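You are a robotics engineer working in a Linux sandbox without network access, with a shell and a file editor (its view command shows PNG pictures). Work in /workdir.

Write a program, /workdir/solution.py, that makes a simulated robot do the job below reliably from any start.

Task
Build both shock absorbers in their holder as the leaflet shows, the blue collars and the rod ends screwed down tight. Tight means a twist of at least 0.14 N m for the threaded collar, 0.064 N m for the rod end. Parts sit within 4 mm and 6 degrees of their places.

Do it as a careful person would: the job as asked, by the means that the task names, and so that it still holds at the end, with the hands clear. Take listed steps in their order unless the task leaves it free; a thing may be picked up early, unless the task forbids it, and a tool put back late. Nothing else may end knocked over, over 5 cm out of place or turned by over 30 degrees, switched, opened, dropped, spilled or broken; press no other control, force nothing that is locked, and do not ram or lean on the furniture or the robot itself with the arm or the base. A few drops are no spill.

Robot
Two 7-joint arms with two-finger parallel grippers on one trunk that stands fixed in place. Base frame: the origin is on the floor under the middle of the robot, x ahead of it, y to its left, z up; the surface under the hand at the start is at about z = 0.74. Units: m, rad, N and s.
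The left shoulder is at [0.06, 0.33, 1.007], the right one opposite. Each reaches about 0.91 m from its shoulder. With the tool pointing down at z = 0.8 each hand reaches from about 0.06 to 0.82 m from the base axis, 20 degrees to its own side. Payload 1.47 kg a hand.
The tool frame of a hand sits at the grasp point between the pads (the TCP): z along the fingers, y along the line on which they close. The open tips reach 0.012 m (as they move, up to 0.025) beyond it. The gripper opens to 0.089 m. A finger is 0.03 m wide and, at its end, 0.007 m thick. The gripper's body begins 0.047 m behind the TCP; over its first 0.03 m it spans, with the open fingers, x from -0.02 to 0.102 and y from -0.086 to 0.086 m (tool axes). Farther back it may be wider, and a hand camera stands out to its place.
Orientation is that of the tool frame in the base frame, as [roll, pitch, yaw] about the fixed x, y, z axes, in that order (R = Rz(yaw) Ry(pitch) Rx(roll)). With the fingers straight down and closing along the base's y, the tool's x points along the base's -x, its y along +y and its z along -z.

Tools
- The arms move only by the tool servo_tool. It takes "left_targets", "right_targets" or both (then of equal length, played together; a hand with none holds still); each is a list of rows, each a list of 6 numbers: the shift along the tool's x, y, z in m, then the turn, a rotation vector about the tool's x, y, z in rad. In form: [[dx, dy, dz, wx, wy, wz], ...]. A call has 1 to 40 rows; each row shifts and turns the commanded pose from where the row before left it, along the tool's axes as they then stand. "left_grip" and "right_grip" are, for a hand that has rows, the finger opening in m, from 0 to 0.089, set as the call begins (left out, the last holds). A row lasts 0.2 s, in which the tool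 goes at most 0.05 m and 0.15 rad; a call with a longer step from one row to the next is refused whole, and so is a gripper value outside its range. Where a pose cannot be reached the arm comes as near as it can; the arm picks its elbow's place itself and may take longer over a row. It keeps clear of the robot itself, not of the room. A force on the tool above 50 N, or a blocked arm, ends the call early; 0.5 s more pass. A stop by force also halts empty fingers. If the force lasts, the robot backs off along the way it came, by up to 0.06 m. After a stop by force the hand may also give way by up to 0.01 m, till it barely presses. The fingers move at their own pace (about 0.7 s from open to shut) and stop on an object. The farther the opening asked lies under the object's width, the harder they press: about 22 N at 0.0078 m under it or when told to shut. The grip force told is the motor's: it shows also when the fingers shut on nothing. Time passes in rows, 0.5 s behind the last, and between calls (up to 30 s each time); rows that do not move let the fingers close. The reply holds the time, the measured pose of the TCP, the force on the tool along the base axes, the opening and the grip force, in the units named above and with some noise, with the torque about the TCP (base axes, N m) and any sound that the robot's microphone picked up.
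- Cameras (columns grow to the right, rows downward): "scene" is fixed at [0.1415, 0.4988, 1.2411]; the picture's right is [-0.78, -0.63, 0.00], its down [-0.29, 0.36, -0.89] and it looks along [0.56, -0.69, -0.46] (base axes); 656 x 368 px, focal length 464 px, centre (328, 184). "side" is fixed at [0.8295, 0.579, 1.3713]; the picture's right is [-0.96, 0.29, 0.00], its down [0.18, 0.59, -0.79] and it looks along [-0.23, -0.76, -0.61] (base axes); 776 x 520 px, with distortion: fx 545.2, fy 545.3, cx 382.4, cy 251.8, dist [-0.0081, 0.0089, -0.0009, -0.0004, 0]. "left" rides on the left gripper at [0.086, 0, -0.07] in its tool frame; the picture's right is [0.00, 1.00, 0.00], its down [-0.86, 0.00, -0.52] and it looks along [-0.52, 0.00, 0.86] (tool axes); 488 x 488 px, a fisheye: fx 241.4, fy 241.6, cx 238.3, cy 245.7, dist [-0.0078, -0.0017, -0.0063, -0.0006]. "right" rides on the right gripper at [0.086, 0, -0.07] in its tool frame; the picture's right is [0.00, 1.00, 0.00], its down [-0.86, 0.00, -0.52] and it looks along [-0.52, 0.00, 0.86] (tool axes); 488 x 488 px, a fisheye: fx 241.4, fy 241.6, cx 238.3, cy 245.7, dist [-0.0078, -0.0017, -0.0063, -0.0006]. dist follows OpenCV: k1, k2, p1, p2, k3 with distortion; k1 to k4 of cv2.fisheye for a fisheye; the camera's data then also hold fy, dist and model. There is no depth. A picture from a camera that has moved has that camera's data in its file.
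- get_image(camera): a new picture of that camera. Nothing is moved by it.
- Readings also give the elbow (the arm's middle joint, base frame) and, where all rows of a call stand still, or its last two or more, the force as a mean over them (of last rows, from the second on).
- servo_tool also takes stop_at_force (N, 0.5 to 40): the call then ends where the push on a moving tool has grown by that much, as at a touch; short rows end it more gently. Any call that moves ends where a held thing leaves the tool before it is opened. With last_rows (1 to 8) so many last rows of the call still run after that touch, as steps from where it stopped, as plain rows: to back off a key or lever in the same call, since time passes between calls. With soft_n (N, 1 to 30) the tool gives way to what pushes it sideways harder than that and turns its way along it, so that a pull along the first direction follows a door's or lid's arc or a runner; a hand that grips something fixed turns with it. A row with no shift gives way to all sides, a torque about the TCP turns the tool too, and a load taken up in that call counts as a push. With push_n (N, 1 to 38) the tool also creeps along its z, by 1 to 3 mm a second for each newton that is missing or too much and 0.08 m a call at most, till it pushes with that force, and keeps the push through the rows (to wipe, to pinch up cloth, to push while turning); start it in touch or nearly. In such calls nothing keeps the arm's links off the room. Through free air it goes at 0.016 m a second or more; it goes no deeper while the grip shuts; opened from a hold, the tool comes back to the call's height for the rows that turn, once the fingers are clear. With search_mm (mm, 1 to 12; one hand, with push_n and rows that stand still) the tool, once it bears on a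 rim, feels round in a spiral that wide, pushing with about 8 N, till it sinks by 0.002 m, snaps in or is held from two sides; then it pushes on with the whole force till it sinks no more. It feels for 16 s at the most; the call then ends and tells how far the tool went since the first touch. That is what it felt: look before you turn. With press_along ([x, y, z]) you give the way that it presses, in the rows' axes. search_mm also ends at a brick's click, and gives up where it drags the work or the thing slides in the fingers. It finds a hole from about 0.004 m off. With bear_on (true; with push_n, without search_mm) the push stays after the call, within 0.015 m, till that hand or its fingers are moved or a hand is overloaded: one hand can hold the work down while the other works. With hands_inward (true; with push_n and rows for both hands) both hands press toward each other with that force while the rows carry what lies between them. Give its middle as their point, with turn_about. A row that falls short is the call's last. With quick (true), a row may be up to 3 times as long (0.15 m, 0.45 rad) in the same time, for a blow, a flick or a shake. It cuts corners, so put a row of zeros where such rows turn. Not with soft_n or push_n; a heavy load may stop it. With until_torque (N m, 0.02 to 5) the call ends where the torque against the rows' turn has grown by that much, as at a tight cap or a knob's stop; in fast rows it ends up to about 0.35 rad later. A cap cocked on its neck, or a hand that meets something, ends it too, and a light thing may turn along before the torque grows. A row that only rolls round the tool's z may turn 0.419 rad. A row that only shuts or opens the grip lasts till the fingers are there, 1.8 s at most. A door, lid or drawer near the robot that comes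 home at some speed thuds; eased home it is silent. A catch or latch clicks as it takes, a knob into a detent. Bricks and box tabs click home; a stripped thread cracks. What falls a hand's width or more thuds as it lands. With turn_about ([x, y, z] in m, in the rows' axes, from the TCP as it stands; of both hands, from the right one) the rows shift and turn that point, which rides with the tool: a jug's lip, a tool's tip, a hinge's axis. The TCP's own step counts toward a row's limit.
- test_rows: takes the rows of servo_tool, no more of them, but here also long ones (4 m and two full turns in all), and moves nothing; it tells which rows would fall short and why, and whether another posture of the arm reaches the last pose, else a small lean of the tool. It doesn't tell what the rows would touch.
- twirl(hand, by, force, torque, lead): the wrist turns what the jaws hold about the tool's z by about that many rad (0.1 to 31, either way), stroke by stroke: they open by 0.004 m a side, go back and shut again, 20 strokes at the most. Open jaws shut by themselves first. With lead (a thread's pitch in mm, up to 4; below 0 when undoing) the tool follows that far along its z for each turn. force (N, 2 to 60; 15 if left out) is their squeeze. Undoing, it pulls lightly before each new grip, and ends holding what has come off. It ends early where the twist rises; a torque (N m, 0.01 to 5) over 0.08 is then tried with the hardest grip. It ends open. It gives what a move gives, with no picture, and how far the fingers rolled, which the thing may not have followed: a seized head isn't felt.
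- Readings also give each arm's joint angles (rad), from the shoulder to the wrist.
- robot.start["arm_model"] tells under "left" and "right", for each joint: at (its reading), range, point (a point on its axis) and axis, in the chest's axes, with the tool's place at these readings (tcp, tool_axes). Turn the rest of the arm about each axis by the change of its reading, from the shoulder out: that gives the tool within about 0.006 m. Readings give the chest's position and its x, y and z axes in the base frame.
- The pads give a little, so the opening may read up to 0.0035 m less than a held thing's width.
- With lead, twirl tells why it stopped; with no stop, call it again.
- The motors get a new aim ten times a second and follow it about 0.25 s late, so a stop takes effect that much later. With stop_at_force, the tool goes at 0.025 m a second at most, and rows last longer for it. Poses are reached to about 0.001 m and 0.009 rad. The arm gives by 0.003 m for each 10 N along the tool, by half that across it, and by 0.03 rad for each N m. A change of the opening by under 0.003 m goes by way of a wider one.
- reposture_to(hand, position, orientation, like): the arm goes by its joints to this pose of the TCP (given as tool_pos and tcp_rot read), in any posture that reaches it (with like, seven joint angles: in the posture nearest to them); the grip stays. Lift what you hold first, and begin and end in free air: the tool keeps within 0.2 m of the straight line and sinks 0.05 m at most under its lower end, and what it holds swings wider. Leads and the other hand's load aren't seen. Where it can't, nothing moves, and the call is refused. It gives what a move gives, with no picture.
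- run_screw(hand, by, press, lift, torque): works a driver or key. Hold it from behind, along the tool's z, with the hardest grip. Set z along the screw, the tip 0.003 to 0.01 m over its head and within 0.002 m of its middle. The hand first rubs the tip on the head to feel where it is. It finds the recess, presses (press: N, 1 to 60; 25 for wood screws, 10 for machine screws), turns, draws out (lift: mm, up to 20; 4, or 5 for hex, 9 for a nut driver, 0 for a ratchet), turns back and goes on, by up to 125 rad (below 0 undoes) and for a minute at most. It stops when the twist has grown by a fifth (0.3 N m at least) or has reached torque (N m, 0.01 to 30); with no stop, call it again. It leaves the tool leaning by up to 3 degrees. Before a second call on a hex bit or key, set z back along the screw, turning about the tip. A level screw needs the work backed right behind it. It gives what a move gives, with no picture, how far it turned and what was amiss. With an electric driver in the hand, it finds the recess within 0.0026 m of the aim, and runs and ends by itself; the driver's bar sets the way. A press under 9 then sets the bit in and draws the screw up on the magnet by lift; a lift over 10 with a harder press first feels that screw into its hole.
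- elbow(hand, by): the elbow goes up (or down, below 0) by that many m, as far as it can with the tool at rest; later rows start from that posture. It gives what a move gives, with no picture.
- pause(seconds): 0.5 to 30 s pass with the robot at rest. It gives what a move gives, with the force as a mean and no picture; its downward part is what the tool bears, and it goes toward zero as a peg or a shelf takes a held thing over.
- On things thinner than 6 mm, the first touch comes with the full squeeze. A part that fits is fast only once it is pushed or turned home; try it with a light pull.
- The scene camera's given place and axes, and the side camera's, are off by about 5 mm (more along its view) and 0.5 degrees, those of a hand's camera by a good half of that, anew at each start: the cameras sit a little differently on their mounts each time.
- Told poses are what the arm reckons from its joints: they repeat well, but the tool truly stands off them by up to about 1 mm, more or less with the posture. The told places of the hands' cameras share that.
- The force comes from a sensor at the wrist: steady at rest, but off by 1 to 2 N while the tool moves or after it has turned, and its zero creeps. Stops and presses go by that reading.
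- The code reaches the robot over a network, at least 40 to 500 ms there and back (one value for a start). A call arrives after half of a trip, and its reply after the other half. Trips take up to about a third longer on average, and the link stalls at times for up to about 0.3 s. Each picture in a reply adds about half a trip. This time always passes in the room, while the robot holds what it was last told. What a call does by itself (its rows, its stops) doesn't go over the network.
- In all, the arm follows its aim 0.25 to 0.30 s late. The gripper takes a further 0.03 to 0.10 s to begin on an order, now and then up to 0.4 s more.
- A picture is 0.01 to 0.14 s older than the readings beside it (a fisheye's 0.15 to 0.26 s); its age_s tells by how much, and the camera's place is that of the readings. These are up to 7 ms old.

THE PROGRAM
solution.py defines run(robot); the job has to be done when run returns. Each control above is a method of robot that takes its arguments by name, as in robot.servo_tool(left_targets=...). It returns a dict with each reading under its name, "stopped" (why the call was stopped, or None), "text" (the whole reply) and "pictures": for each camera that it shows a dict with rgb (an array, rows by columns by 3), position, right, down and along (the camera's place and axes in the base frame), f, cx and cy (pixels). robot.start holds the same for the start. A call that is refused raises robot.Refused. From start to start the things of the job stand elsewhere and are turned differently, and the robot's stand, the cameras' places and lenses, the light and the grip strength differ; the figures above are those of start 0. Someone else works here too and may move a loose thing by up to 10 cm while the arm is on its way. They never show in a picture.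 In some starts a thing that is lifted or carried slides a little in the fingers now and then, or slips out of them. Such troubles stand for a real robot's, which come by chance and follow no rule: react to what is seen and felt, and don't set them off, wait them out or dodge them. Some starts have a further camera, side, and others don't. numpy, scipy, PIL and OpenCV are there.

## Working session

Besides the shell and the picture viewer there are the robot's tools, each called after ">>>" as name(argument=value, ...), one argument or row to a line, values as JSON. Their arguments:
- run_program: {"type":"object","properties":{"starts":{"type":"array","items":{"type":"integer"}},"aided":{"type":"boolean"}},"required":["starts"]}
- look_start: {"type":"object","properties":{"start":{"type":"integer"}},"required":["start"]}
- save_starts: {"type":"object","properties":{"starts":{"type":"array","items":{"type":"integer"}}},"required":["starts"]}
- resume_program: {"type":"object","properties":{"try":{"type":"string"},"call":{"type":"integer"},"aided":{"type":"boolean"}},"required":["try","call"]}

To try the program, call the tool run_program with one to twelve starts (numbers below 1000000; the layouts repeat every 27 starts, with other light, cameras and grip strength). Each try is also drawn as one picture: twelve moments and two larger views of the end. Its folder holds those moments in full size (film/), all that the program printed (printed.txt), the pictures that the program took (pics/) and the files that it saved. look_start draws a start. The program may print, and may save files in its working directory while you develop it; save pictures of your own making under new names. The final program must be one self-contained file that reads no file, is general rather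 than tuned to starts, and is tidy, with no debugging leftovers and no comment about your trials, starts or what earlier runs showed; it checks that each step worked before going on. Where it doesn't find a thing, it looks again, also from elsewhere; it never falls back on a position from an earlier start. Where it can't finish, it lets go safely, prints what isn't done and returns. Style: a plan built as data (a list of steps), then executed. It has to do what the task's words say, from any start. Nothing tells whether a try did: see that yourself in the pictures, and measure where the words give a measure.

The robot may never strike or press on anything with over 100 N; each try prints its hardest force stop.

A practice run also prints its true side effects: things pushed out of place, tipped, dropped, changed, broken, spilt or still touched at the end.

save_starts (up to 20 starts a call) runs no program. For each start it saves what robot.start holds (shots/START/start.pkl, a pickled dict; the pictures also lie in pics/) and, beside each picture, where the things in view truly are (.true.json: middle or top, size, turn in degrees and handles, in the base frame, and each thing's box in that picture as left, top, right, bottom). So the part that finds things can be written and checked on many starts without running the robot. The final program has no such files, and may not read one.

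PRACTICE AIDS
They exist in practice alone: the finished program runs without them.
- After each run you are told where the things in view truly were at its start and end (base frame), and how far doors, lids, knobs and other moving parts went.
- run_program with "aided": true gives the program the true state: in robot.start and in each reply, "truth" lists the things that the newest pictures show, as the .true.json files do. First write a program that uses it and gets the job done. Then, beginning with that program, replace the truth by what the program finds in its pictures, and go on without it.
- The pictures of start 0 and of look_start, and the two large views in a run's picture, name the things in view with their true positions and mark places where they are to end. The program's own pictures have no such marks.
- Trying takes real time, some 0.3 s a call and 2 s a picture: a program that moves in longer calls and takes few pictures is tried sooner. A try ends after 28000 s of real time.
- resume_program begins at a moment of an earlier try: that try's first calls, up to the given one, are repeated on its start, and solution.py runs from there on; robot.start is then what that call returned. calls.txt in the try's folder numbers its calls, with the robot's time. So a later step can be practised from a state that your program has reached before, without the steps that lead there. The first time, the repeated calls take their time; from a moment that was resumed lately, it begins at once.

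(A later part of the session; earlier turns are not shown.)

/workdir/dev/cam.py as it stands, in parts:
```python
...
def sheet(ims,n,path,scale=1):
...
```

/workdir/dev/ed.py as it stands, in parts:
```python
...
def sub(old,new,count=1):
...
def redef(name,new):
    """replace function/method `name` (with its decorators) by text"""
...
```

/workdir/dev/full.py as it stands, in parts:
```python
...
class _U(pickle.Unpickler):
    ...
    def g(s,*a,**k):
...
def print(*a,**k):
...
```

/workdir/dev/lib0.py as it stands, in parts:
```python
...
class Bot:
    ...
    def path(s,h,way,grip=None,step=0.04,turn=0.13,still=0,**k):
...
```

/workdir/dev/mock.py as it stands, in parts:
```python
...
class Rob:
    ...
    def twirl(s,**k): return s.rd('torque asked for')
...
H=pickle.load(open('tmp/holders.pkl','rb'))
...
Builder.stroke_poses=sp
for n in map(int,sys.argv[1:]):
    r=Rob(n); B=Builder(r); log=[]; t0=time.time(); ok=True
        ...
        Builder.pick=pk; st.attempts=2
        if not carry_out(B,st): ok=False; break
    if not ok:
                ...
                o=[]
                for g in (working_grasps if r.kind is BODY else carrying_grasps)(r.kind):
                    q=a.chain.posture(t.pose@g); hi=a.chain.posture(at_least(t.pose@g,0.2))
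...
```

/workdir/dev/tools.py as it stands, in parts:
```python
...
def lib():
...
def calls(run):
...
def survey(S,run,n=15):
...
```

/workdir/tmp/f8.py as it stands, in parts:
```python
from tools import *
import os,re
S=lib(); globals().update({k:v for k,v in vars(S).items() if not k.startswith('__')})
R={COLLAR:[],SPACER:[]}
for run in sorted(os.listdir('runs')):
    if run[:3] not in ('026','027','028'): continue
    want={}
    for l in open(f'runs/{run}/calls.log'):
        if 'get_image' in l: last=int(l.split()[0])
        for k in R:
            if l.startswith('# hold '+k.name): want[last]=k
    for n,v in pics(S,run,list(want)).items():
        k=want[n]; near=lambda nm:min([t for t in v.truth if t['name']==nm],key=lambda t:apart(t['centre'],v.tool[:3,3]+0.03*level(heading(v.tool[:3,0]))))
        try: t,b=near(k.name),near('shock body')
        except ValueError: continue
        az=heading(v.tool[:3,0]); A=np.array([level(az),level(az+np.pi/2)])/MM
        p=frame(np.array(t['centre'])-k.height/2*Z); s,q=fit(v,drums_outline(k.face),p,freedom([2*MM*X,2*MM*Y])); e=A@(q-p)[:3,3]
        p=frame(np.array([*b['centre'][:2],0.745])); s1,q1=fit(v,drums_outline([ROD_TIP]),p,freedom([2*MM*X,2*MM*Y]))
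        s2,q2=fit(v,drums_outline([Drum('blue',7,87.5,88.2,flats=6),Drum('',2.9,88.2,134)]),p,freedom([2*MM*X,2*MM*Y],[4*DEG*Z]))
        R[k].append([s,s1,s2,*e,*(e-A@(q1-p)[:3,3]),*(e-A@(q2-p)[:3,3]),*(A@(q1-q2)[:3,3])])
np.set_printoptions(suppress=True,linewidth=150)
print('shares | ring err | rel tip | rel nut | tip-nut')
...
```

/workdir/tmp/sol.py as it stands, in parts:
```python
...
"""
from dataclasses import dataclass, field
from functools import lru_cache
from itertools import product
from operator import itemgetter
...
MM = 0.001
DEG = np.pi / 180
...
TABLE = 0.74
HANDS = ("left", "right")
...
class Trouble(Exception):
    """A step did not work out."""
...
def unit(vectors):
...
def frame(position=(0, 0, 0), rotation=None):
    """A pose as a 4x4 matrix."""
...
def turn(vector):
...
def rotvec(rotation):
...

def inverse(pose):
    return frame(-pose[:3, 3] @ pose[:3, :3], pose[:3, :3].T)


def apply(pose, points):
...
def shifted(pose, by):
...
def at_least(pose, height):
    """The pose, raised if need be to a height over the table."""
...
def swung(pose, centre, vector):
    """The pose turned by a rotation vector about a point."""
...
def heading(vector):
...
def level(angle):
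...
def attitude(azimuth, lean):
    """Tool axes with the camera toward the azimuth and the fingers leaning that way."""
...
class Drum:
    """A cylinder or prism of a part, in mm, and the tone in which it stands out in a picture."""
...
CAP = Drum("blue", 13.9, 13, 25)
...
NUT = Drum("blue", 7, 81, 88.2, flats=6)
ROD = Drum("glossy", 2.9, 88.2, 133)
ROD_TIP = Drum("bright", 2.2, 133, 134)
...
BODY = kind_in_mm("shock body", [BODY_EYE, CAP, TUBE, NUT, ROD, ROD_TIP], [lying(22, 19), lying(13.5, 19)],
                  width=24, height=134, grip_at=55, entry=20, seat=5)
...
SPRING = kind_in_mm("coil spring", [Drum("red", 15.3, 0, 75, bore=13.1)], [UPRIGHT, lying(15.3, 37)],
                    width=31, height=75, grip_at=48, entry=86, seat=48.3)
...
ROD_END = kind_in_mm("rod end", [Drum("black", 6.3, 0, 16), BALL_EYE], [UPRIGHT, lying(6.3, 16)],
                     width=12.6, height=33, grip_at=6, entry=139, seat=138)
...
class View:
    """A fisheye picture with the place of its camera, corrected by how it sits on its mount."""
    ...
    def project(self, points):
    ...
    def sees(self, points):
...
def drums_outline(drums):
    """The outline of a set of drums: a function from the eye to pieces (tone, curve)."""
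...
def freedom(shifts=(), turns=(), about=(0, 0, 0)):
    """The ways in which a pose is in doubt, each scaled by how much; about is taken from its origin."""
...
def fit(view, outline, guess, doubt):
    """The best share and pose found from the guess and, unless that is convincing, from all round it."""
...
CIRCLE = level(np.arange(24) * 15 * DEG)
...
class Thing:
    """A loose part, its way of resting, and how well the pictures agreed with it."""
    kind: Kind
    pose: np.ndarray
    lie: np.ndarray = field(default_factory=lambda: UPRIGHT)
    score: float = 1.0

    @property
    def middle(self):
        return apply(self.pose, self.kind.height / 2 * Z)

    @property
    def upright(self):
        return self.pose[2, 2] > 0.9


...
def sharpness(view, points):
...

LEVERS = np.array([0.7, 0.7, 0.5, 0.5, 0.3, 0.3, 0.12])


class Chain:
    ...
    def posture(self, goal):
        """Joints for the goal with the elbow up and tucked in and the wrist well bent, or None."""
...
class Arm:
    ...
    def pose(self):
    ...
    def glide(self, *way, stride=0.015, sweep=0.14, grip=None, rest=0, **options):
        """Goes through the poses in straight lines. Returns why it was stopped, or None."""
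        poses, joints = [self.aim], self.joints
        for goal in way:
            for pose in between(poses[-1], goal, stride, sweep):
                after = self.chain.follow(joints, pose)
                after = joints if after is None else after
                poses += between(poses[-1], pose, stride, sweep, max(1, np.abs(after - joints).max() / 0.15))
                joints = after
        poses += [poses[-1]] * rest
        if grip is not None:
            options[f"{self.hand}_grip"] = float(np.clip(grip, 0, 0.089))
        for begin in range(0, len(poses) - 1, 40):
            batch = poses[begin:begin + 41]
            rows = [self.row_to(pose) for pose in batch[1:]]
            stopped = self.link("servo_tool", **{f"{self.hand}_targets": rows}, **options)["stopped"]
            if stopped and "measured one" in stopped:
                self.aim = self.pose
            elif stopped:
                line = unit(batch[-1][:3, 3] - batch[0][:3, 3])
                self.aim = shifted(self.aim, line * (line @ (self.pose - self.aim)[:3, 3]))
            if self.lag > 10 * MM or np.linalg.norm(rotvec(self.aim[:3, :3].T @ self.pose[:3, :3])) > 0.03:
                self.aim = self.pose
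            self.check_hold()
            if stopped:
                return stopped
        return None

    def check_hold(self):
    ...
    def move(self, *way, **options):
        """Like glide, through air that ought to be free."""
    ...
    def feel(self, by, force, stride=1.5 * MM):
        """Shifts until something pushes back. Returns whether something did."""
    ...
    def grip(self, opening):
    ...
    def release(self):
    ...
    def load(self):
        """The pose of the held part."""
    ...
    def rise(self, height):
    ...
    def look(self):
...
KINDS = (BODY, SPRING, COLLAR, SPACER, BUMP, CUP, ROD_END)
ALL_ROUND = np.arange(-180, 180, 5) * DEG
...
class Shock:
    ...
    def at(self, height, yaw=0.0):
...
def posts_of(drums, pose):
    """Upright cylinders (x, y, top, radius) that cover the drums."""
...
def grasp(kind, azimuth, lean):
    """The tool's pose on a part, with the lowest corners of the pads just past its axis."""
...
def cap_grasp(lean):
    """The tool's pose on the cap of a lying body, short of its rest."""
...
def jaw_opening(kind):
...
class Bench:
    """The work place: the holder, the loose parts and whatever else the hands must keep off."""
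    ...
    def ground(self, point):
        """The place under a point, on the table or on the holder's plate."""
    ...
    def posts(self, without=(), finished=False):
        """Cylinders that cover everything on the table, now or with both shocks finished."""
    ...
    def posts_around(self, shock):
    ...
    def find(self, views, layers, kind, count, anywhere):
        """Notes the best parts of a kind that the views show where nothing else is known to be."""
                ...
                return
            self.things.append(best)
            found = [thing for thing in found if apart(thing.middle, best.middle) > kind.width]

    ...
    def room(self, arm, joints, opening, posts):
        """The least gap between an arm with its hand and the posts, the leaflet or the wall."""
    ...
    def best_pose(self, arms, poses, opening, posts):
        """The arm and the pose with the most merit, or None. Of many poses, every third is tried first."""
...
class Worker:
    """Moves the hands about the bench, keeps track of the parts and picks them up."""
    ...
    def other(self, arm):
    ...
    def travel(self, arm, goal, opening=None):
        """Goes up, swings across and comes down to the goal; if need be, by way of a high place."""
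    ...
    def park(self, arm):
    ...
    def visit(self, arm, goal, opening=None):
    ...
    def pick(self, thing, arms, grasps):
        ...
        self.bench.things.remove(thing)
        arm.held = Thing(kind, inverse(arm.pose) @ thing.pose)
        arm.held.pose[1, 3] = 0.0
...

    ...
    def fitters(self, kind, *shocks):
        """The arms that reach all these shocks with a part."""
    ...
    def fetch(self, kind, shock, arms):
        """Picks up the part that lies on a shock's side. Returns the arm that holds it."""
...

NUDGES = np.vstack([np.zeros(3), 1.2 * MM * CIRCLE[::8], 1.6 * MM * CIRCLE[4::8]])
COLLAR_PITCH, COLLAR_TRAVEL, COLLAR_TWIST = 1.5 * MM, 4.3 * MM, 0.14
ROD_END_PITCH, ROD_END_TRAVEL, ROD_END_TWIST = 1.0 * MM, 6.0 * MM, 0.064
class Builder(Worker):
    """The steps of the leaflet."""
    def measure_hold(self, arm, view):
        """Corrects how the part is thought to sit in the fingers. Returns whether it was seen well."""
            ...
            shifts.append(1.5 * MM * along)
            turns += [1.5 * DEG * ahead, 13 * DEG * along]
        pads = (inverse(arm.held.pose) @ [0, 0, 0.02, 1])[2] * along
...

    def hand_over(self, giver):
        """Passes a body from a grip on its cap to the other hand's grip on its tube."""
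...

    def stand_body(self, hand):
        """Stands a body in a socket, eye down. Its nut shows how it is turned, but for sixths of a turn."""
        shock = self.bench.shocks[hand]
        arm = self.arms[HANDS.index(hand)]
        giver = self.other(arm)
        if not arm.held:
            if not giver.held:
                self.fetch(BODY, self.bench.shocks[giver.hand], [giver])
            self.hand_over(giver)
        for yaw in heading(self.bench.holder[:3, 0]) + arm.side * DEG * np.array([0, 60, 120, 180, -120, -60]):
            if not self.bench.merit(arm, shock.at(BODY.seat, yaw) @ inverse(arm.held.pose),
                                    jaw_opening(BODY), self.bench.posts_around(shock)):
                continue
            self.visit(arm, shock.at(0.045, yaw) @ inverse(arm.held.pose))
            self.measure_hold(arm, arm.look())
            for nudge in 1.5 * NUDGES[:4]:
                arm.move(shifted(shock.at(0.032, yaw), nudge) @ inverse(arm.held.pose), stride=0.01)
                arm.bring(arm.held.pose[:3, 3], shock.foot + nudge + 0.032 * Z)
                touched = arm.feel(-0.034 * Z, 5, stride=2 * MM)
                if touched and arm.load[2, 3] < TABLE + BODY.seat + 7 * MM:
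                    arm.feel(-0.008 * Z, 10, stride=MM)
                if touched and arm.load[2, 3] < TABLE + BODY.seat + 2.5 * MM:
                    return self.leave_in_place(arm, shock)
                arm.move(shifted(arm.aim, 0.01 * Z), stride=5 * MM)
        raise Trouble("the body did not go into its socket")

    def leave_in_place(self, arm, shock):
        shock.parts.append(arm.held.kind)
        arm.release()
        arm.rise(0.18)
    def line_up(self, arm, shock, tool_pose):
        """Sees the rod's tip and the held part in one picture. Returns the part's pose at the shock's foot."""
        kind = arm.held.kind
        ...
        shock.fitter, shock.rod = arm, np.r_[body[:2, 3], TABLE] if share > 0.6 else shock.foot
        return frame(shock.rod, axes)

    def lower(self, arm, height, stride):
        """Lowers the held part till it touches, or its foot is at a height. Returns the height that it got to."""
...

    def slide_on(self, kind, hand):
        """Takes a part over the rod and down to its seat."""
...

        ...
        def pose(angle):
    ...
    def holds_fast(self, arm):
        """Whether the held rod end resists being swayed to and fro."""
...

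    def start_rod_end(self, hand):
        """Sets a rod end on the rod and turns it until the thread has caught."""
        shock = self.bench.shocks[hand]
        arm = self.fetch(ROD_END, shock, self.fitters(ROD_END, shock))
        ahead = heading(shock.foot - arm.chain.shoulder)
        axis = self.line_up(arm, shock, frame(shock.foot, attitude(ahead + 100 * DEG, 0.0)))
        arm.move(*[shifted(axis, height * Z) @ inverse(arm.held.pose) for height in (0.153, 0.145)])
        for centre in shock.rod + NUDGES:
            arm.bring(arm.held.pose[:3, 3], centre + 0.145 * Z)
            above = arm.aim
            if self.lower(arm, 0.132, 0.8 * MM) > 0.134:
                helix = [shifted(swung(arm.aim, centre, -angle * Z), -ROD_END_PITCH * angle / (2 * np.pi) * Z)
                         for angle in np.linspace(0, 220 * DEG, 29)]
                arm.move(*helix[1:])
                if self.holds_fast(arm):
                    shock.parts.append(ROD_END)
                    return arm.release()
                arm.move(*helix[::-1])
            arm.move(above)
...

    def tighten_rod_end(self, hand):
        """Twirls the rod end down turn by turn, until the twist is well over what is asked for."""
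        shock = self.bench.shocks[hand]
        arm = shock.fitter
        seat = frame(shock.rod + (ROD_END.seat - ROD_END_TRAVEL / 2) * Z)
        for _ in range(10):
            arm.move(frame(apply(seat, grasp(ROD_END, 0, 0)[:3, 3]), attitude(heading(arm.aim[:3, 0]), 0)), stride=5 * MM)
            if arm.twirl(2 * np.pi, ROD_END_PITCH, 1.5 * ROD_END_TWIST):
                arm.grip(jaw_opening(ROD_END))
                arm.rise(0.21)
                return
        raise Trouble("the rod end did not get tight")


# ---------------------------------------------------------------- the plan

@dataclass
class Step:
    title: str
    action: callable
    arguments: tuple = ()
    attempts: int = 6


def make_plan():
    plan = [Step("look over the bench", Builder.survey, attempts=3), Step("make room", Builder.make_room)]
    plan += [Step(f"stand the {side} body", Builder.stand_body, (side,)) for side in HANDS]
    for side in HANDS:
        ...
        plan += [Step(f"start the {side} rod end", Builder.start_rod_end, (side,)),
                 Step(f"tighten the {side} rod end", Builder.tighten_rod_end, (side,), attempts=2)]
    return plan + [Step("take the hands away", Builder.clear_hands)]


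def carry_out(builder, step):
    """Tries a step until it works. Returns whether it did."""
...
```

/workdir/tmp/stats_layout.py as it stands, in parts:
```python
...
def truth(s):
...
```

View /workdir/tmp/a.png

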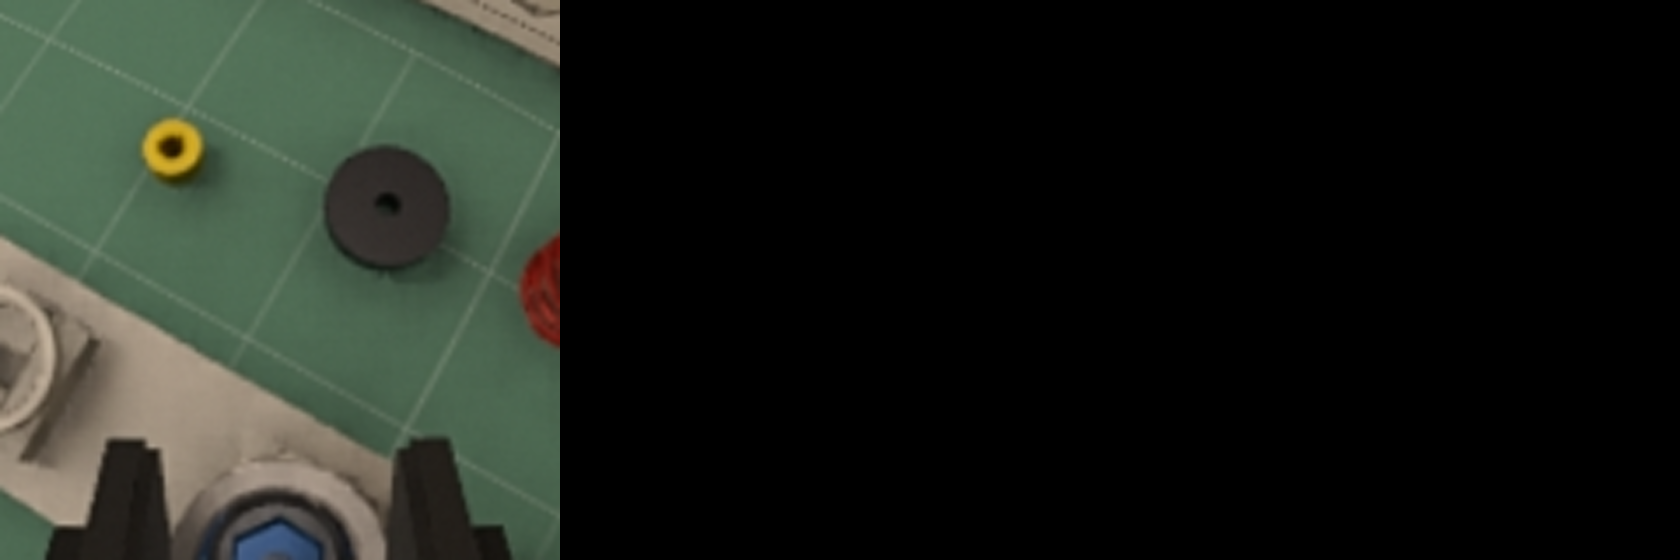

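```bash
cd /workdir && cat > tmp/e.py <<'E'
from ed import *
sub('from dataclasses import dataclass, field','from dataclasses import dataclass, field, replace')
sub('''    """A loose part, its way of resting, and how well the pictures agreed with it."""''','''    """A loose part, its way of resting, how well the pictures agreed with it, and whether it was once lost."""''')
sub('''    score: float = 1.0
''','''    score: float = 1.0
    strayed: bool = False
''')
sub('''            self.things.append(best)
''','''            self.things.append(replace(best, strayed=anywhere))
''')
sub('''        arm.held = Thing(kind, inverse(arm.pose) @ thing.pose)''','''        arm.held = replace(thing, pose=inverse(arm.pose) @ thing.pose)''')
sub('''            turns += [1.5 * DEG * ahead, 13 * DEG * along]''','''            turns += [1.5 * DEG * ahead, (13 if arm.held.strayed else 0.3) * DEG * along]''')
redef('bring','''
    def nudges(self, axis, spacing):
        """Brings the held part over an axis and then, time after time, over points around it."""
        start = shifted(self.aim, np.r_[(axis - self.load[:3, 3])[:2], 0])
        for nudge in spacing * SEARCH_PATTERN:
            self.move(at_least(self.aim, start[2, 3] - TABLE), shifted(start, nudge), stride=5 * MM)
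            yield axis + nudge
''')
sub('''LEVERS = np.array([0.7, 0.7, 0.5, 0.5, 0.3, 0.3, 0.12])
''','''LEVERS = np.array([0.7, 0.7, 0.5, 0.5, 0.3, 0.3, 0.12])
SEARCH_PATTERN = np.vstack([np.zeros(3), CIRCLE[::8], CIRCLE[4::8], 3 ** 0.5 * CIRCLE[2::4]])
''')
sub('''NUDGES = np.vstack([np.zeros(3), 1.2 * MM * CIRCLE[::8], 1.6 * MM * CIRCLE[4::8]])
''','''TUBE_GRASPS = {"left": grasp(BODY, 17 * DEG, 40 * DEG), "right": grasp(BODY, -30 * DEG, 40 * DEG)}
''')
redef('hand_over','''
    def hand_over(self, giver, take):
        """Passes a body to the other hand, which takes it in the given grasp."""
        taker = self.other(giver)
        for _ in range(3):
            give = inverse(giver.held.pose)
            down, across = unit(take[:3, 2] + give[:3, 2]), unit(take[:3, 2] - give[:3, 2]) * giver.side
            meeting = frame([self.bench.holder[0, 3] - 0.17, 0.04, TABLE + 0.18],
                            turn(20 * DEG * Y) @ np.array([np.cross(down, across), across, -down]))
            self.visit(giver, meeting @ give)
            self.measure_hold(giver, giver.look())
            if angle_between(meeting, giver.load) < 7 * DEG:
                break
        self.travel(taker, giver.load @ take @ frame(-0.08 * Z), 0.05)
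        taker.move(giver.load @ take @ frame(-0.03 * Z))
        giver.check_hold()
        share, seen = fit(taker.look(), drums_outline(BODY.face), giver.load,
                          freedom(2 * MM * giver.load[:3, :2].T, DEG * giver.load[:3, :2].T))
        body = seen if share > 0.4 else giver.load
        taker.move(body @ take @ frame(-0.026 * Z))
        taker.glide(body @ take, stride=5 * MM, stop_at_force=5)
        taker.grip(0.0)
        taken = BODY.width - 2.5 * MM < taker.opening < (2 * CAP.radius + 2) * MM
        keeper, leaver = (taker, giver) if taken else (giver, taker)
        keeper.held = replace(giver.held, pose=inverse(keeper.pose) @ body)
        leaver.held = None
        leaver.grip(0.05)
        leaver.move(leaver.aim @ frame(-0.08 * Z))
        self.park(leaver)
        if not taken:
            raise Trouble("the other hand missed the body")
''')
sub('''def inverse(pose):''','''def angle_between(a, b):
    return np.linalg.norm(rotvec(a[:3, :3].T @ b[:3, :3]))


def inverse(pose):''')
sub('np.linalg.norm(rotvec(self.aim[:3, :3].T @ self.pose[:3, :3])) > 0.03','angle_between(self.aim, self.pose) > 0.03')
redef('stand_body','''
    def stand_body(self, hand):
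        """Stands a body in a socket, its eye in the slot.

        The nut shows how it is turned only to a sixth of a turn, so one that did not go in is taken anew, turned by that.
        """
        shock, yaw = self.bench.shocks[hand], heading(self.bench.holder[:3, 0])
        arm = self.arms[HANDS.index(hand)]
        helper = self.other(arm)
        if arm.held:
            arm.held.pose = arm.held.pose @ frame(rotation=turn(60 * DEG * arm.side * arm.held.strayed * Z))
            arm.held.strayed = True
            self.hand_over(arm, cap_grasp(0.0))
        if not helper.held:
            self.fetch(BODY, self.bench.shocks[helper.hand], [helper])
        self.hand_over(helper, TUBE_GRASPS[hand])
        self.visit(arm, shock.at(0.045, yaw) @ inverse(arm.held.pose))
        for _ in range(2):
            self.measure_hold(arm, arm.look())
            arm.move(shock.at(0.03, yaw) @ inverse(arm.held.pose), stride=5 * MM)
            for _ in islice(arm.nudges(shock.foot, 1.7 * MM), 7):
                touched = arm.feel(-0.032 * Z, 5, stride=2 * MM)
                if touched and arm.load[2, 3] < TABLE + BODY.seat + 7 * MM:
                    arm.feel(-0.008 * Z, 10, stride=MM)
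                if touched and arm.load[2, 3] < TABLE + BODY.seat + 2.5 * MM:
                    return self.leave_in_place(arm, shock)
            arm.move(shifted(arm.aim, 0.025 * Z), stride=5 * MM)
        raise Trouble("the body did not go into its socket")
''')
sub('from itertools import product','from itertools import islice, product')
sub('''Builder.stand_body, (side,)) for side in HANDS]''','''Builder.stand_body, (side,), attempts=8) for side in HANDS[::-1]]''')
redef('slide_on','''
    def centre_on_nut(self, arm, shock):
        """Lowers a ring round the rod and sees it and the nut side by side. Returns where the tube's axis is."""
        self.lower(arm, arm.held.kind.entry + 9 * MM, 5 * MM)
        view = arm.look()
        self.measure_hold(arm, view)
        guess = frame(shock.rod + BODY.seat * Z, self.bench.holder[:3, :3])
        share, body = fit(view, drums_outline([NUT_FACE]), guess, freedom([MM * X, MM * Y], [5 * DEG * Z]))
        return body[:3, 3] if share > 0.6 else shock.rod

    def slide_on(self, kind, hand):
        """Takes a part over the rod and down to its seat."""
        shock = self.bench.shocks[hand]
        arm = self.fetch(kind, shock, self.fitters(kind, shock))
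        poses = [shock.at(kind.seat, yaw) @ inverse(arm.held.pose) for yaw in ALL_ROUND]
        choice = self.bench.best_pose([arm], poses, jaw_opening(kind), self.bench.posts_around(shock))
        if choice is None:
            raise Trouble(f"there is no room to fit the {kind.name}")
        self.line_up(arm, shock, choice[1])
        for axis in arm.nudges(self.centre_on_nut(arm, shock) if kind.entry < 0.13 else shock.rod, 1.05 * MM):
            if self.lower(arm, kind.entry - 9 * MM, 1.3 * MM) < kind.entry - 7 * MM:
                break
        else:
            raise Trouble(f"the {kind.name} did not go on")
        for nudge in MM * SEARCH_PATTERN[1:]:
            if self.lower(arm, kind.seat - 6 * MM, 2.5 * MM) < kind.seat + 3 * MM:
                return self.leave_in_place(arm, shock)
            arm.move(shifted(arm.aim, np.r_[(axis + nudge - arm.load[:3, 3])[:2], 2 * MM]))
        raise Trouble(f"the {kind.name} did not go down")
''')
sub('''ROD = Drum(''','''NUT_FACE = Drum("blue", 7, 88.1, 88.2, flats=6)
ROD = Drum(''')
sub('''        """Sees the rod's tip and the held part in one picture. Returns the part's pose at the shock's foot."""''','''        """Sees the rod's tip and the held part in one picture, and brings the part over the tip."""''')
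sub('''        return frame(shock.rod, axes)
''','''        arm.move(*[frame(shock.rod + height * Z, axes) @ inverse(arm.held.pose) for height in (0.153, 0.145)])
''')
redef('start_rod_end','''
    def start_rod_end(self, hand):
        """Sets a rod end on the rod and turns it until the thread has caught."""
        shock = self.bench.shocks[hand]
        arm = self.fetch(ROD_END, shock, self.fitters(ROD_END, shock))
        ahead = heading(shock.foot - arm.chain.shoulder)
        self.line_up(arm, shock, frame(shock.foot, attitude(ahead + 100 * DEG, 0.0)))
        for axis in arm.nudges(shock.rod, 1.2 * MM):
            if self.lower(arm, 0.132, 0.8 * MM) > 0.134:
                helix = [shifted(swung(arm.aim, axis, -angle * Z), -ROD_END_PITCH * angle / (2 * np.pi) * Z)
                         for angle in np.linspace(0, 220 * DEG, 29)]
                arm.move(*helix[1:])
                if self.holds_fast(arm):
                    shock.parts.append(ROD_END)
                    return arm.release()
                arm.move(*helix[::-1])
        raise Trouble("the rod end's thread did not catch")
''')
E
./py tmp/e.py; T=1 W=230 ./st 028_start38 "tighten the right rod end" . ; T=1 W=200 ./st 028_start38 "start the right rod end" . | tail -26
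```

```text
531 r n=1 p[630.1,-102.8,905.8] az-98.0 l0.3 F[0.1,-0.1,0.4] T[0.02,0.01,0.0] w25.2/0.1
532 twirl r by=6.2832 lead=1.0 torque=0.096 p[630.6,-102.6,904.4] az-98.2 l0.1 F[0.0,0.1,0.7] T[-0.01,0.0,0.01] w20.1/0.0 fingers rolled=6.283 strokes=3
533 r n=1 p[630.5,-102.6,906.7] az-98.2 l0.1 F[-0.1,0.1,0.7] T[0.0,-0.02,0.01] w20.1/0.1
534 twirl r by=6.2832 lead=1.0 torque=0.096 p[629.7,-103.4,906.4] az-98.4 l0.4 F[0.1,0.1,0.6] T[-0.01,0.0,0.01] w20.1/0.2 fingers rolled=6.283 strokes=3
535 r n=1 p[629.7,-103.5,905.2] az-98.4 l0.1 F[0.4,0.1,0.4] T[-0.02,0.05,0.0] w20.1/0.1
536 twirl r by=6.2832 lead=1.0 torque=0.096 p[630.8,-103.6,905.4] az-98.2 l0.4 F[0.0,0.0,0.7] T[0.0,0.0,0.0] w20.1/0.1 fingers rolled=6.283 strokes=3
537 r n=1 p[630.8,-102.6,905.9] az-98.2 l0.3 F[-0.3,0.1,0.2] T[-0.01,-0.05,0.0] w20.1/0.2
538 twirl r by=6.2832 lead=1.0 torque=0.096 p[629.8,-102.7,904.7] az-98.1 l0.8 F[0.0,0.2,0.2] T[-0.01,0.0,0.01] w20.1/0.0 fingers rolled=6.283 strokes=3
539 r n=1 p[629.8,-102.6,905.4] az-98.1 l0.4 F[-0.1,0.2,0.2] T[-0.02,-0.01,0.0] w20.1/0.0
540 twirl r by=6.2832 lead=1.0 torque=0.096 p[630.1,-103.7,904.9] az-98.1 l0.6 F[0.1,0.1,0.3] T[0.0,0.01,0.01] w21.3/0.2 fingers rolled=6.283 strokes=3
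541 r n=1 p[630.1,-102.7,906.0] az-98.1 l0.2 F[-0.1,0.2,0.3] T[-0.01,-0.02,0.01] w21.3/0.1
542 twirl r by=6.2832 lead=1.0 torque=0.096 p[630.8,-102.7,906.0] az53.0 l0.5 F[0.1,0.0,0.6] T[0.02,0.04,-0.01] w20.4/0.3 stopped=the twist at the wrist rose to the torque asked for fingers rolled=3.351 strokes=3
543 r n=1 grip=0.031 p[630.8,-102.6,906.0] az53.0 l0.5 F[0.1,0.2,0.8] T[-0.02,0.03,-0.01] w31.3/0.0
544 r n=3 p[630.7,-103.0,950.0] az53.0 l0.5 F[0.2,-0.2,0.5] T[0.03,0.03,0.01] w31.3/0.0
510 r n=2 p[548.7,-309.5,793.8] az-80.2 l51.7 F[0.1,0.0,0.3] T[0.02,0.01,0.0] w12.8/20.0
511 r n=13 saf=3 p[549.1,-309.1,772.7] az-80.3 l51.7 F[0.1,-0.1,-0.1] T[0.0,0.01,-0.02] w12.8/20.5 STOP row 13
512 r n=1 grip=0.0248 p[549.1,-309.1,772.7] az-80.2 l51.7 F[0.0,0.0,0.0] T[-0.01,0.01,-0.01] w25.2/0.1
513 r n=6 p[548.3,-309.0,859.7] az-80.3 l51.6 F[0.2,0.2,-0.3] T[-0.04,0.02,-0.04] w25.2/0.0
514 repos r  p[550.0,-320.5,820.0] az89.7 l0.1 F[0.1,-0.6,-0.8] T[0.11,0.06,-0.02] w25.2/0.1
515 r n=1 grip=0.031 p[550.1,-320.5,820.0] az90.2 l0.1 F[0.0,-0.5,-0.7] T[0.09,0.04,-0.01] w31.3/0.0
516 PIC right
# sight rod end True [551.0, -322.8, 740.0] z[0.0, -0.0, 1.0] yaw3.8 err[-0.0, -2.8, 0.5] true yaw-81.0 tilt0
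517 r n=1 p[551.2,-322.5,806.1] az94.0 l0.1 F[0.0,-0.3,-0.6] T[0.08,0.02,-0.01] w31.3/0.0
518 r n=9 saf=4 p[551.2,-322.7,771.0] az93.9 l0.1 F[-0.2,-0.1,0.2] T[0.01,-0.02,0.0] w31.3/0.1
519 r n=1 grip=0.0 p[551.2,-322.6,771.1] az93.9 l0.1 F[0.0,-0.1,0.2] T[0.02,0.0,0.0] w12.8/19.7
520 r n=3 p[550.9,-322.5,811.5] az93.9 l0.1 F[0.0,-0.1,-0.2] T[0.02,0.0,-0.01] w12.8/19.6
521 repos r  p[639.1,-116.4,940.7] az121.6 l0.1 F[-0.6,0.3,-0.4] T[-0.03,-0.11,0.0] w12.8/20.1
522 r n=2 p[638.5,-116.3,924.2] az121.6 l0.1 F[0.0,-0.1,-0.2] T[0.02,-0.01,0.01] w12.8/19.2
523 PIC right
# fit 0.89 moved [-0.3 -0.1  0. ] [0. 0. 0.]
# hold rod end [638.2, -116.5, 893.1] z[0.004, -0.0, 1.0] yaw31.5 err[1.2, -3.5, -0.4] true yaw-53.0 tilt0
# fit 0.46 moved [ 0.4 -1.6  0. ] [0. 0. 0.]
# axis off [0. 0.]
524 r n=3 p[630.7,-102.7,916.0] az122.0 l0.1 F[-0.1,-0.2,-0.5] T[0.02,-0.01,0.01] w12.8/19.7
525 r n=17 saf=3 p[631.0,-102.7,910.0] az122.0 l0.1 F[0.1,0.4,0.6] T[-0.07,0.02,0.01] w12.8/19.5 STOP row 14
526 r n=28 p[629.9,-102.6,909.2] az-98.1 l0.3 F[0.2,0.3,-1.5] T[-0.05,-0.03,0.02] w12.8/19.8
527 r n=5 p[628.4,-102.0,908.9] az-98.0 l0.5 F[0.8,0.1,-0.2] T[-0.06,-0.11,0.02] w12.8/19.7
528 r n=7 p[631.7,-103.1,909.0] az-98.0 l0.1 F[-0.7,0.4,-0.2] T[-0.03,0.07,0.0] w12.8/19.9
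529 r n=1 p[630.3,-102.8,909.1] az-98.0 l0.4 F[0.8,0.3,-0.9] T[-0.02,-0.04,0.02] w12.8/19.9
530 r n=1 grip=0.0248 p[630.1,-103.0,910.0] az-98.0 l0.3 F[0.2,0.2,0.2] T[-0.04,0.02,0.0] w25.2/0.2
```

```bash
cd /workdir && cat > tmp/e.py <<'E'
from ed import *
sub('''            arm.held.pose = arm.held.pose @ frame(rotation=turn(60 * DEG * arm.side * arm.held.strayed * Z))
            arm.held.strayed = True
''','''            roll = 60 * DEG * arm.side if arm.held.strayed else 0.0
            arm.held = replace(arm.held, pose=arm.held.pose @ frame(rotation=turn(roll * Z)), strayed=True)
''')
redef('tighten_rod_end','''
    def tighten_rod_end(self, hand):
        """Twirls the rod end down turn by turn, until the twist is well over what is asked for."""
        shock = self.bench.shocks[hand]
        if ROD_END not in shock.parts:
            self.start_rod_end(hand)
        arm, rises, tight = shock.fitter, 0, False
        place = shock.rod + (ROD_END.seat - ROD_END_TRAVEL / 2) * Z + grasp(ROD_END, 0.0, 0.0)[:3, 3]
        for turns in range(1, 11):
            arm.move(frame(place, attitude(heading(arm.aim[:3, 0]), 0.0)), stride=5 * MM)
            rises = rises + 1 if arm.twirl(2 * np.pi, ROD_END_PITCH, 1.5 * ROD_END_TWIST) else 0
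            tight = rises >= (1 if turns * ROD_END_PITCH > 0.8 * ROD_END_TRAVEL else 2)
            if tight:
                break
        else:
            arm.grip(0.0)
            if arm.opening < ROD_END.width / 2:
                shock.parts.remove(ROD_END)
        arm.grip(jaw_opening(ROD_END))
        arm.rise(0.21)
        if not tight:
            raise Trouble("the rod end did not get tight")
''')
sub('Builder.tighten_rod_end, (side,), attempts=2)','Builder.tighten_rod_end, (side,), attempts=3)')
s=open('/workdir/dev/mock.py').read()
s=s.replace("carrying_grasps)(r.kind)","carrying_grasps)(t)")
s=s.replace("for n in map(int,sys.argv[1:]):","""import os
MODE=os.environ.get('MODE','')
if 'roll' in MODE:
    osb=Builder.stand_body
    def sb(s,h):
        a=s.arms[HANDS.index(h)]; g=s.other(a); s.fetch(BODY,s.bench.shocks[g.hand],[g]); s.hand_over(g,TUBE_GRASPS[h]); a.held.strayed=True; osb(s,h)
    Builder.stand_body=sb
if 'top' in MODE:
    on=Worker.nearest; done=set()
    def ne(s,k,sh):
        t=on(s,k,sh)
        if k is not BODY and (n,cur) not in done and t.upright:
            done.add((n,cur)); rng=np.random.default_rng(len(done))
            if rng.random()<(1 if k in (SPRING,ROD_END) else 0.3):
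                for _ in range(30):
                    yaw=rng.random()*7; p=frame(s.bench.ground(t.middle+level(yaw)*k.height*0.7+rng.normal(0,0.01,3)),turn(yaw*Z))@k.lies[1]; P=s.bench.posts([t]); Q=np.array(posts_of(k.drums,p))
                    if (cdist(P[:,:2],Q[:,:2])-P[:,3:]-Q[:,3]).min()>0 and Q[:,0].max()<H[n][0]+0.15: t.pose,t.lie=p,k.lies[1]; break
        return t
    Worker.nearest=ne
for n in map(int,sys.argv[1:]):""")
s=s.replace("        if not carry_out(B,st): ok=False; break","        if 'roll' in MODE and 'collar' in cur: break\n        if 'top' in MODE and 'tighten' in cur: continue\n        if not carry_out(B,st): ok=False; break")
open('/workdir/dev/mock.py','w').write(s)
E
./py tmp/e.py; (time ./py dev/mock.py 19 5) 2>&1 | tail -20 & MODE=roll ./py dev/mock.py 0 1 2 4 6 8 19 2>&1 | tail; wait
```

```text
start the right rod end: there is no room to grip the rod end
start the right rod end: there is no room to grip the rod end
   [ 0.812 -0.307  0.756] left 0 []
   [ 0.812 -0.307  0.756] right 0 [(3, 3, 3, 1), (1, 1, 1, 1), (0, 0, 0, 1), (-1, -1, -1, 1)]
19 False t633 cpu14 wall0.034 fit the right co spr spa end r-5..-75 r135..55
5 True t670 cpu13 wall0.026 fit the right co spr col end r-5..-75 r135..55

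real	0m28.153s
user	0m27.828s
sys	0m0.070s
0 True t312 cpu4 wall0.085 stand the right  spr sto cup
1 True t239 cpu3 wall0.009 look over the be
2 True t255 cpu4 wall0.087 look over the be spr*
4 True t264 cpu6 wall0.01 look over the be end
6 True t286 cpu4 wall0.016 look over the be spr sto
8 True t236 cpu2 wall0.132 look over the be
19 True t318 cpu4 wall0.036 stand the right  spr spa end
```

```bash
cd /workdir && cat > tmp/v.py <<'E'
from tools import *
import sys; sys.path.insert(0,'tmp')
from stats_layout import truth
S=lib(); globals().update({k:v for k,v in vars(S).items() if not k.startswith('__')})
H=pickle.load(open('tmp/holders.pkl','rb')); n=19
class R: pass
r=R(); r.start=pickle.load(open(f'shots/{n}/start.pkl','rb')); W=Builder(r); b=Bench(frame([*H[n],TABLE])); b.leaflet=0.164; print(H[n])
t=Thing(ROD_END,frame([0.812,-0.307,TABLE])); a=W.arms[1]
for lean in (0,10,20,30,40,52):
    o=[]
    for az in np.arange(-180,180,10):
        p=t.pose@grasp(ROD_END,az*DEG,lean*DEG); q=a.chain.posture(p); hi=a.chain.posture(at_least(p,0.185))
        if q is not None: o.append(f'{az}:{b.room(a,q,0.031,b.posts())/MM:.0f}/'+('x' if hi is None else f'{b.room(a,hi,0.031,b.posts()[:0])/MM:.0f}'))
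    print(lean,*o)
for m in range(27):
    for t in truth(m):
        d=np.array(t['centre'][:2])-H[m]
        if t['name'] in [k.name for k in KINDS] and (d[0]>0.125 or d[1]<-0.27): print(m,t['name'],d.round(3),end='; ')
E
./py tmp/v.py; ls shots/19/pics; ./lg 026_start19 | head -20
```

```text
(0.63, -0.06)
0
10 -40:-26/x -30:-18/x -20:-10/x -10:-8/x 0:-8/x 10:-12/x 20:-28/x 30:-32/x 40:-32/x
20 -60:-24/x -50:-26/39 -40:-21/39 -30:-13/40 -20:-8/41 -10:-8/43 0:-8/46 10:-11/43 20:-14/41 30:-15/39 40:-15/39 50:-8/39 60:-6/x
30 -70:-26/x -60:-29/43 -50:-24/42 -40:-16/42 -30:-9/42 -20:-9/44 10:-10/46 20:-7/44 30:-9/42 40:-8/42 50:-6/35 60:-4/29 70:1/x
40 -70:-30/x -60:-28/46 -50:-20/45 -40:-11/46 -30:-10/46 30:-8/42 40:-6/34 50:-4/26 60:-0/14 70:2/-8
52 -70:-36/39 -60:-28/47 -50:-17/49 -40:-10/51 -30:-9/52 30:-4/36 40:-2/21 50:-0/2 60:-14/-14 70:-30/-37
0 preload spacer [ 0.032 -0.283]; 0 spring cup [ 0.028 -0.372]; 1 coil spring [-0.01 -0.28]; 1 rod end [0.129 0.218]; 2 preload spacer [ 0.012 -0.358]; 2 bump stop [ 0.175 -0.262]; 2 threaded collar [ 0.017 -0.283]; 2 rod end [-0.038 -0.314]; 4 preload spacer [0.214 0.277]; 4 coil spring [ 0.112 -0.326]; 4 spring cup [-0.188 -0.312]; 5 preload spacer [ 0.036 -0.365]; 5 threaded collar [ 0.244 -0.291]; 6 threaded collar [0.139 0.326]; 6 threaded collar [-0.159 -0.329]; 6 rod end [ 0.093 -0.343]; 7 bump stop [0.172 0.339]; 7 threaded collar [ 0.121 -0.331]; 7 rod end [0.128 0.036]; 8 bump stop [ 0.056 -0.28 ]; 8 coil spring [-0.109 -0.345]; 9 bump stop [0.194 0.296]; 9 preload spacer [-0.032 -0.316]; 10 coil spring [ 0.085 -0.356]; 11 coil spring [ 0.132 -0.038]; 11 bump stop [ 0.141 -0.097]; 11 rod end [ 0.153 -0.202]; 12 threaded collar [-0.039 -0.301]; 13 bump stop [0.198 0.362]; 13 bump stop [-0.023 -0.276]; 13 coil spring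 [-0.061 -0.322]; 13 threaded collar [0.238 0.305]; 14 bump stop [0.21  0.329]; 14 spring cup [ 0.031 -0.33 ]; 15 preload spacer [0.17  0.284]; 15 spring cup [-0.056 -0.309]; 16 spring cup [-0.068 -0.285]; 16 threaded collar [-0.116 -0.364]; 17 preload spacer [0.197 0.342]; 18 coil spring [0.209 0.35 ]; 19 spring cup [ 0.127 -0.176]; 19 rod end [ 0.182 -0.247]; 20 bump stop [-0.066 -0.321]; 20 coil spring [-0.123 -0.313]; 21 bump stop [-0.011 -0.357]; 21 threaded collar [-0.09  -0.334]; 21 rod end [ 0.012 -0.286]; 22 coil spring [0.126 0.129]; 23 bump stop [ 0.064 -0.349]; 23 coil spring [-0.092 -0.304]; 23 rod end [ 0.034 -0.295]; 24 rod end [0.183 0.335]; 24 threaded collar [ 0.174 -0.303]; 25 preload spacer [-0.067 -0.309]; 25 bump stop [ 0.163 -0.299]; 26 coil spring [0.134 0.177]; 26 preload spacer [-0.11  -0.318]; 26 bump stop [ 0.131 -0.149]; 26 spring cup [ 0.046 -0.273]; 26 rod end [ 0.057 -0.34 ]; 000_left.json
000_left.png
000_left.true.json
000_right.json
000_right.png
000_right.true.json
000_scene.json
000_scene.png
000_scene.true.json
000_side.json
000_side.png
000_side.true.json
1:# ===== look over the bench (after call 0)
53:# ===== make room (after call 35)
80:# PRINT make room: the right hand did not get there: stopped in row 22: the arm was blocked (forearm on something outside)
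82:# PRINT recovering: the right hand has no clear way
83:# PRINT make room: the right hand has no clear way
85:# PRINT recovering: the right hand has no clear way
86:# PRINT make room: the right hand has no clear way
87:# PRINT recovering: the right hand has no clear way
88:# PRINT make room: the right hand has no clear way
89:# PRINT recovering: the right hand has no clear way
90:# PRINT make room: the right hand has no clear way
91:# PRINT recovering: the right hand has no clear way
92:# PRINT make room: the right hand has no clear way
93:# PRINT recovering: the right hand has no clear way
94:# PRINT Not done: make room; stand the left body; stand the right body; fit the left collar; tighten the left collar; fit the right collar; tighten the right collar; fit the left preload 
```

```bash
cd /workdir && cat > tmp/v.py <<'E'
from tools import *
S=lib(); globals().update({k:v for k,v in vars(S).items() if not k.startswith('__')})
V,arms,h=survey(S,'026_start19'); ims=[]
p=np.array([0.812,-0.307,0.756])
for v in V[:15]:
    if v.sees(p[None])[0] and np.linalg.norm(v.eye-p)<0.33:
        u=np.int32(v.project(p)); im=cv2.copyMakeBorder(np.uint8(np.clip(v.rgb*1.2,0,255)),100,100,100,100,0)
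        ims.append(cv2.resize(im[u[1]+20:u[1]+180,u[0]+20:u[0]+180],(400,400),interpolation=cv2.INTER_CUBIC)); print(v.n,v.eye.round(3))
sheet(ims[:3],3,'tmp/a.png')
import json
for t in json.load(open('shots/19/pics/000_scene.true.json')):
    if 'leaf' in str(t): print(t)
E
./py tmp/v.py
```

```text
10 [ 0.667 -0.341  1.018]
12 [ 0.774 -0.279  1.032]
14 [ 0.722 -0.113  0.999]
```

View /workdir/tmp/a.png

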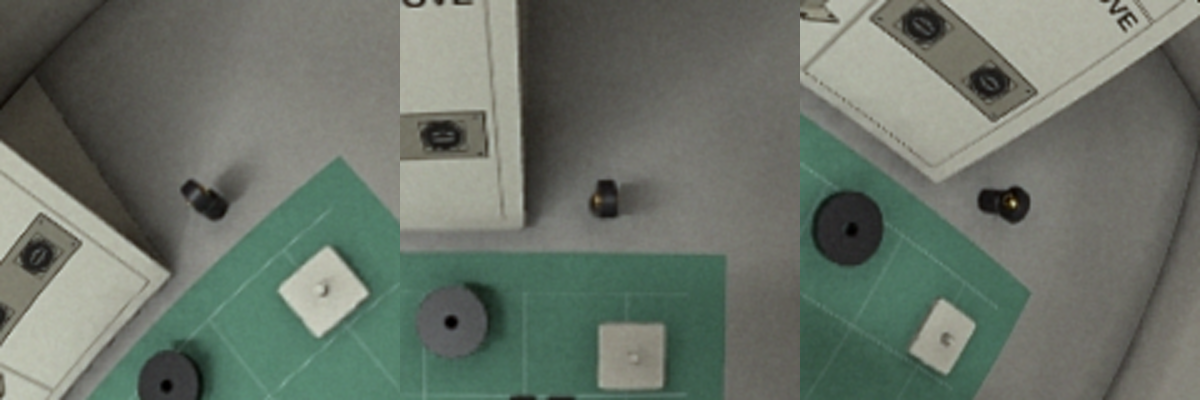

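```bash
cd /workdir && cat > tmp/v.py <<'E'
from tools import *
import os
S=lib(); globals().update({k:v for k,v in vars(S).items() if not k.startswith('__')})
seen=set(); ims=[]
for run in sorted(os.listdir('runs'))[::-1]:
    if not '025'<=run[:3]: continue
    n=int(run.split('start')[1])%27
    if n in seen: continue
    seen.add(n)
    try: V,arms,h=survey(S,run)
    except Exception as e: print(run,e); continue
    # strip just in front / at the foot of the leaflet
    xs,ys=np.arange(0.20,0.13,-0.0005),np.arange(0.26,-0.26,-0.0005)
    P=apply(h,np.dstack([*np.meshgrid(xs,ys,indexing='ij'),np.zeros((len(xs),len(ys)))]))
    best=np.zeros(P.shape[:2]); im=np.zeros(P.shape,np.float32)
    for v in V[:15]:
        px=np.float32(v.project(P)); m=(cv2.remap(v.clear,px,None,1)>.99)*sharpness(v,P); k=m>best; im[k]=cv2.remap(v.rgb,px,None,1)[k]; best=np.maximum(best,m)
    im=np.uint8(np.clip(im,0,255)); im[:,[100,940]]=(255,0,0); im[60,::3]=(255,0,0)
    im=np.hstack([im[:,50:170],im[:,870:990]]); cv2.putText(im,f'{n} {h[0,3]:.2f} {h[1,3]:.2f}',(60,130),0,0.45,(255,255,0)); ims.append(im)
sheet(ims,5,'tmp/a.png')
E
./py tmp/v.py
```

```text
025_start1 need at least one array to concatenate
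```

View /workdir/tmp/a.png

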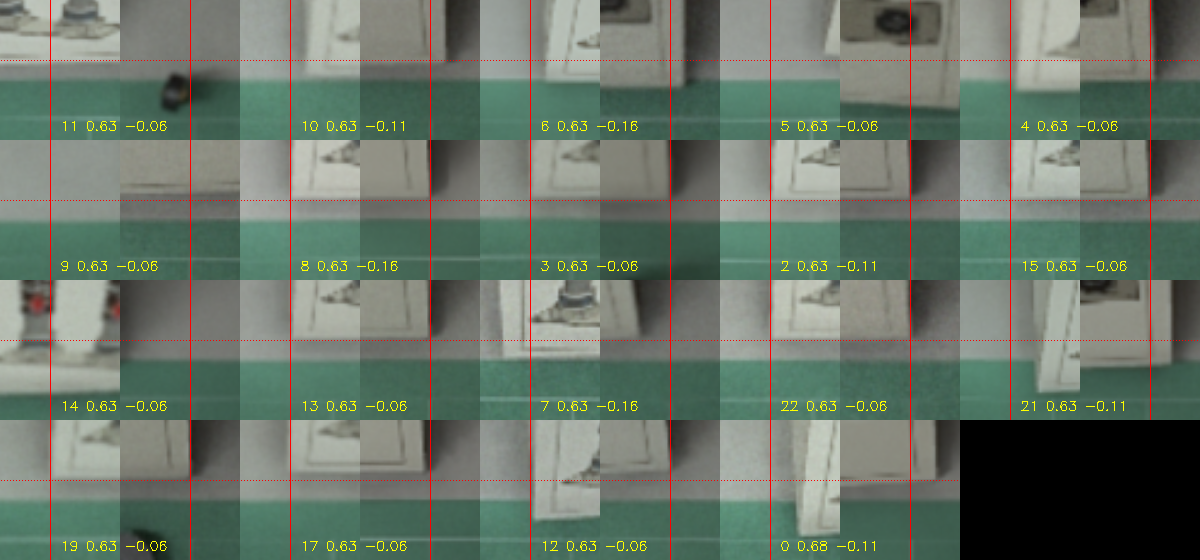

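```bash
cd /workdir; cat > tmp/cache.py <<'E'
from tools import *
import os
S=lib(); D={}
for run in sorted(os.listdir('runs'))[::-1]:
    if not '025'<=run[:3]: continue
    try: V,arms=load(S,run); V,arms,h=survey(S,run)
    except Exception as e: continue
    C=calls(run); D[run]=(h,[(C[v.n][2]['pictures'][v.hand],arms[v.hand].lens,arms[v.hand].mount,arms[v.hand].balance,0.0) for v in V[1:15]])
pickle.dump(D,open('tmp/surveys.pkl','wb')); print(len(D))
E
./py tmp/cache.py; cat > tmp/v.py <<'E'
from tools import *
import json
print({t['name'] for t in (lambda j: j if isinstance(j,list) else j['things'])(json.load(open('shots/11/pics/000_scene.true.json')))})
S=lib(); D=pickle.load(open('tmp/surveys.pkl','rb')); h,A=D['028_start38']
sheet([cv2.resize(np.uint8(np.clip(S.View(*a).rgb,0,255)),(300,300),interpolation=cv2.INTER_AREA) for a in [A[i] for i in (1,2,3,5,8,9,10,12)]],4,'tmp/a.png')
E
./py tmp/v.py
```

```text
24
{'spring cup', 'preload spacer', 'threaded collar', 'shock body', 'shock rest', 'bump stop', 'rod end', 'coil spring'}
```

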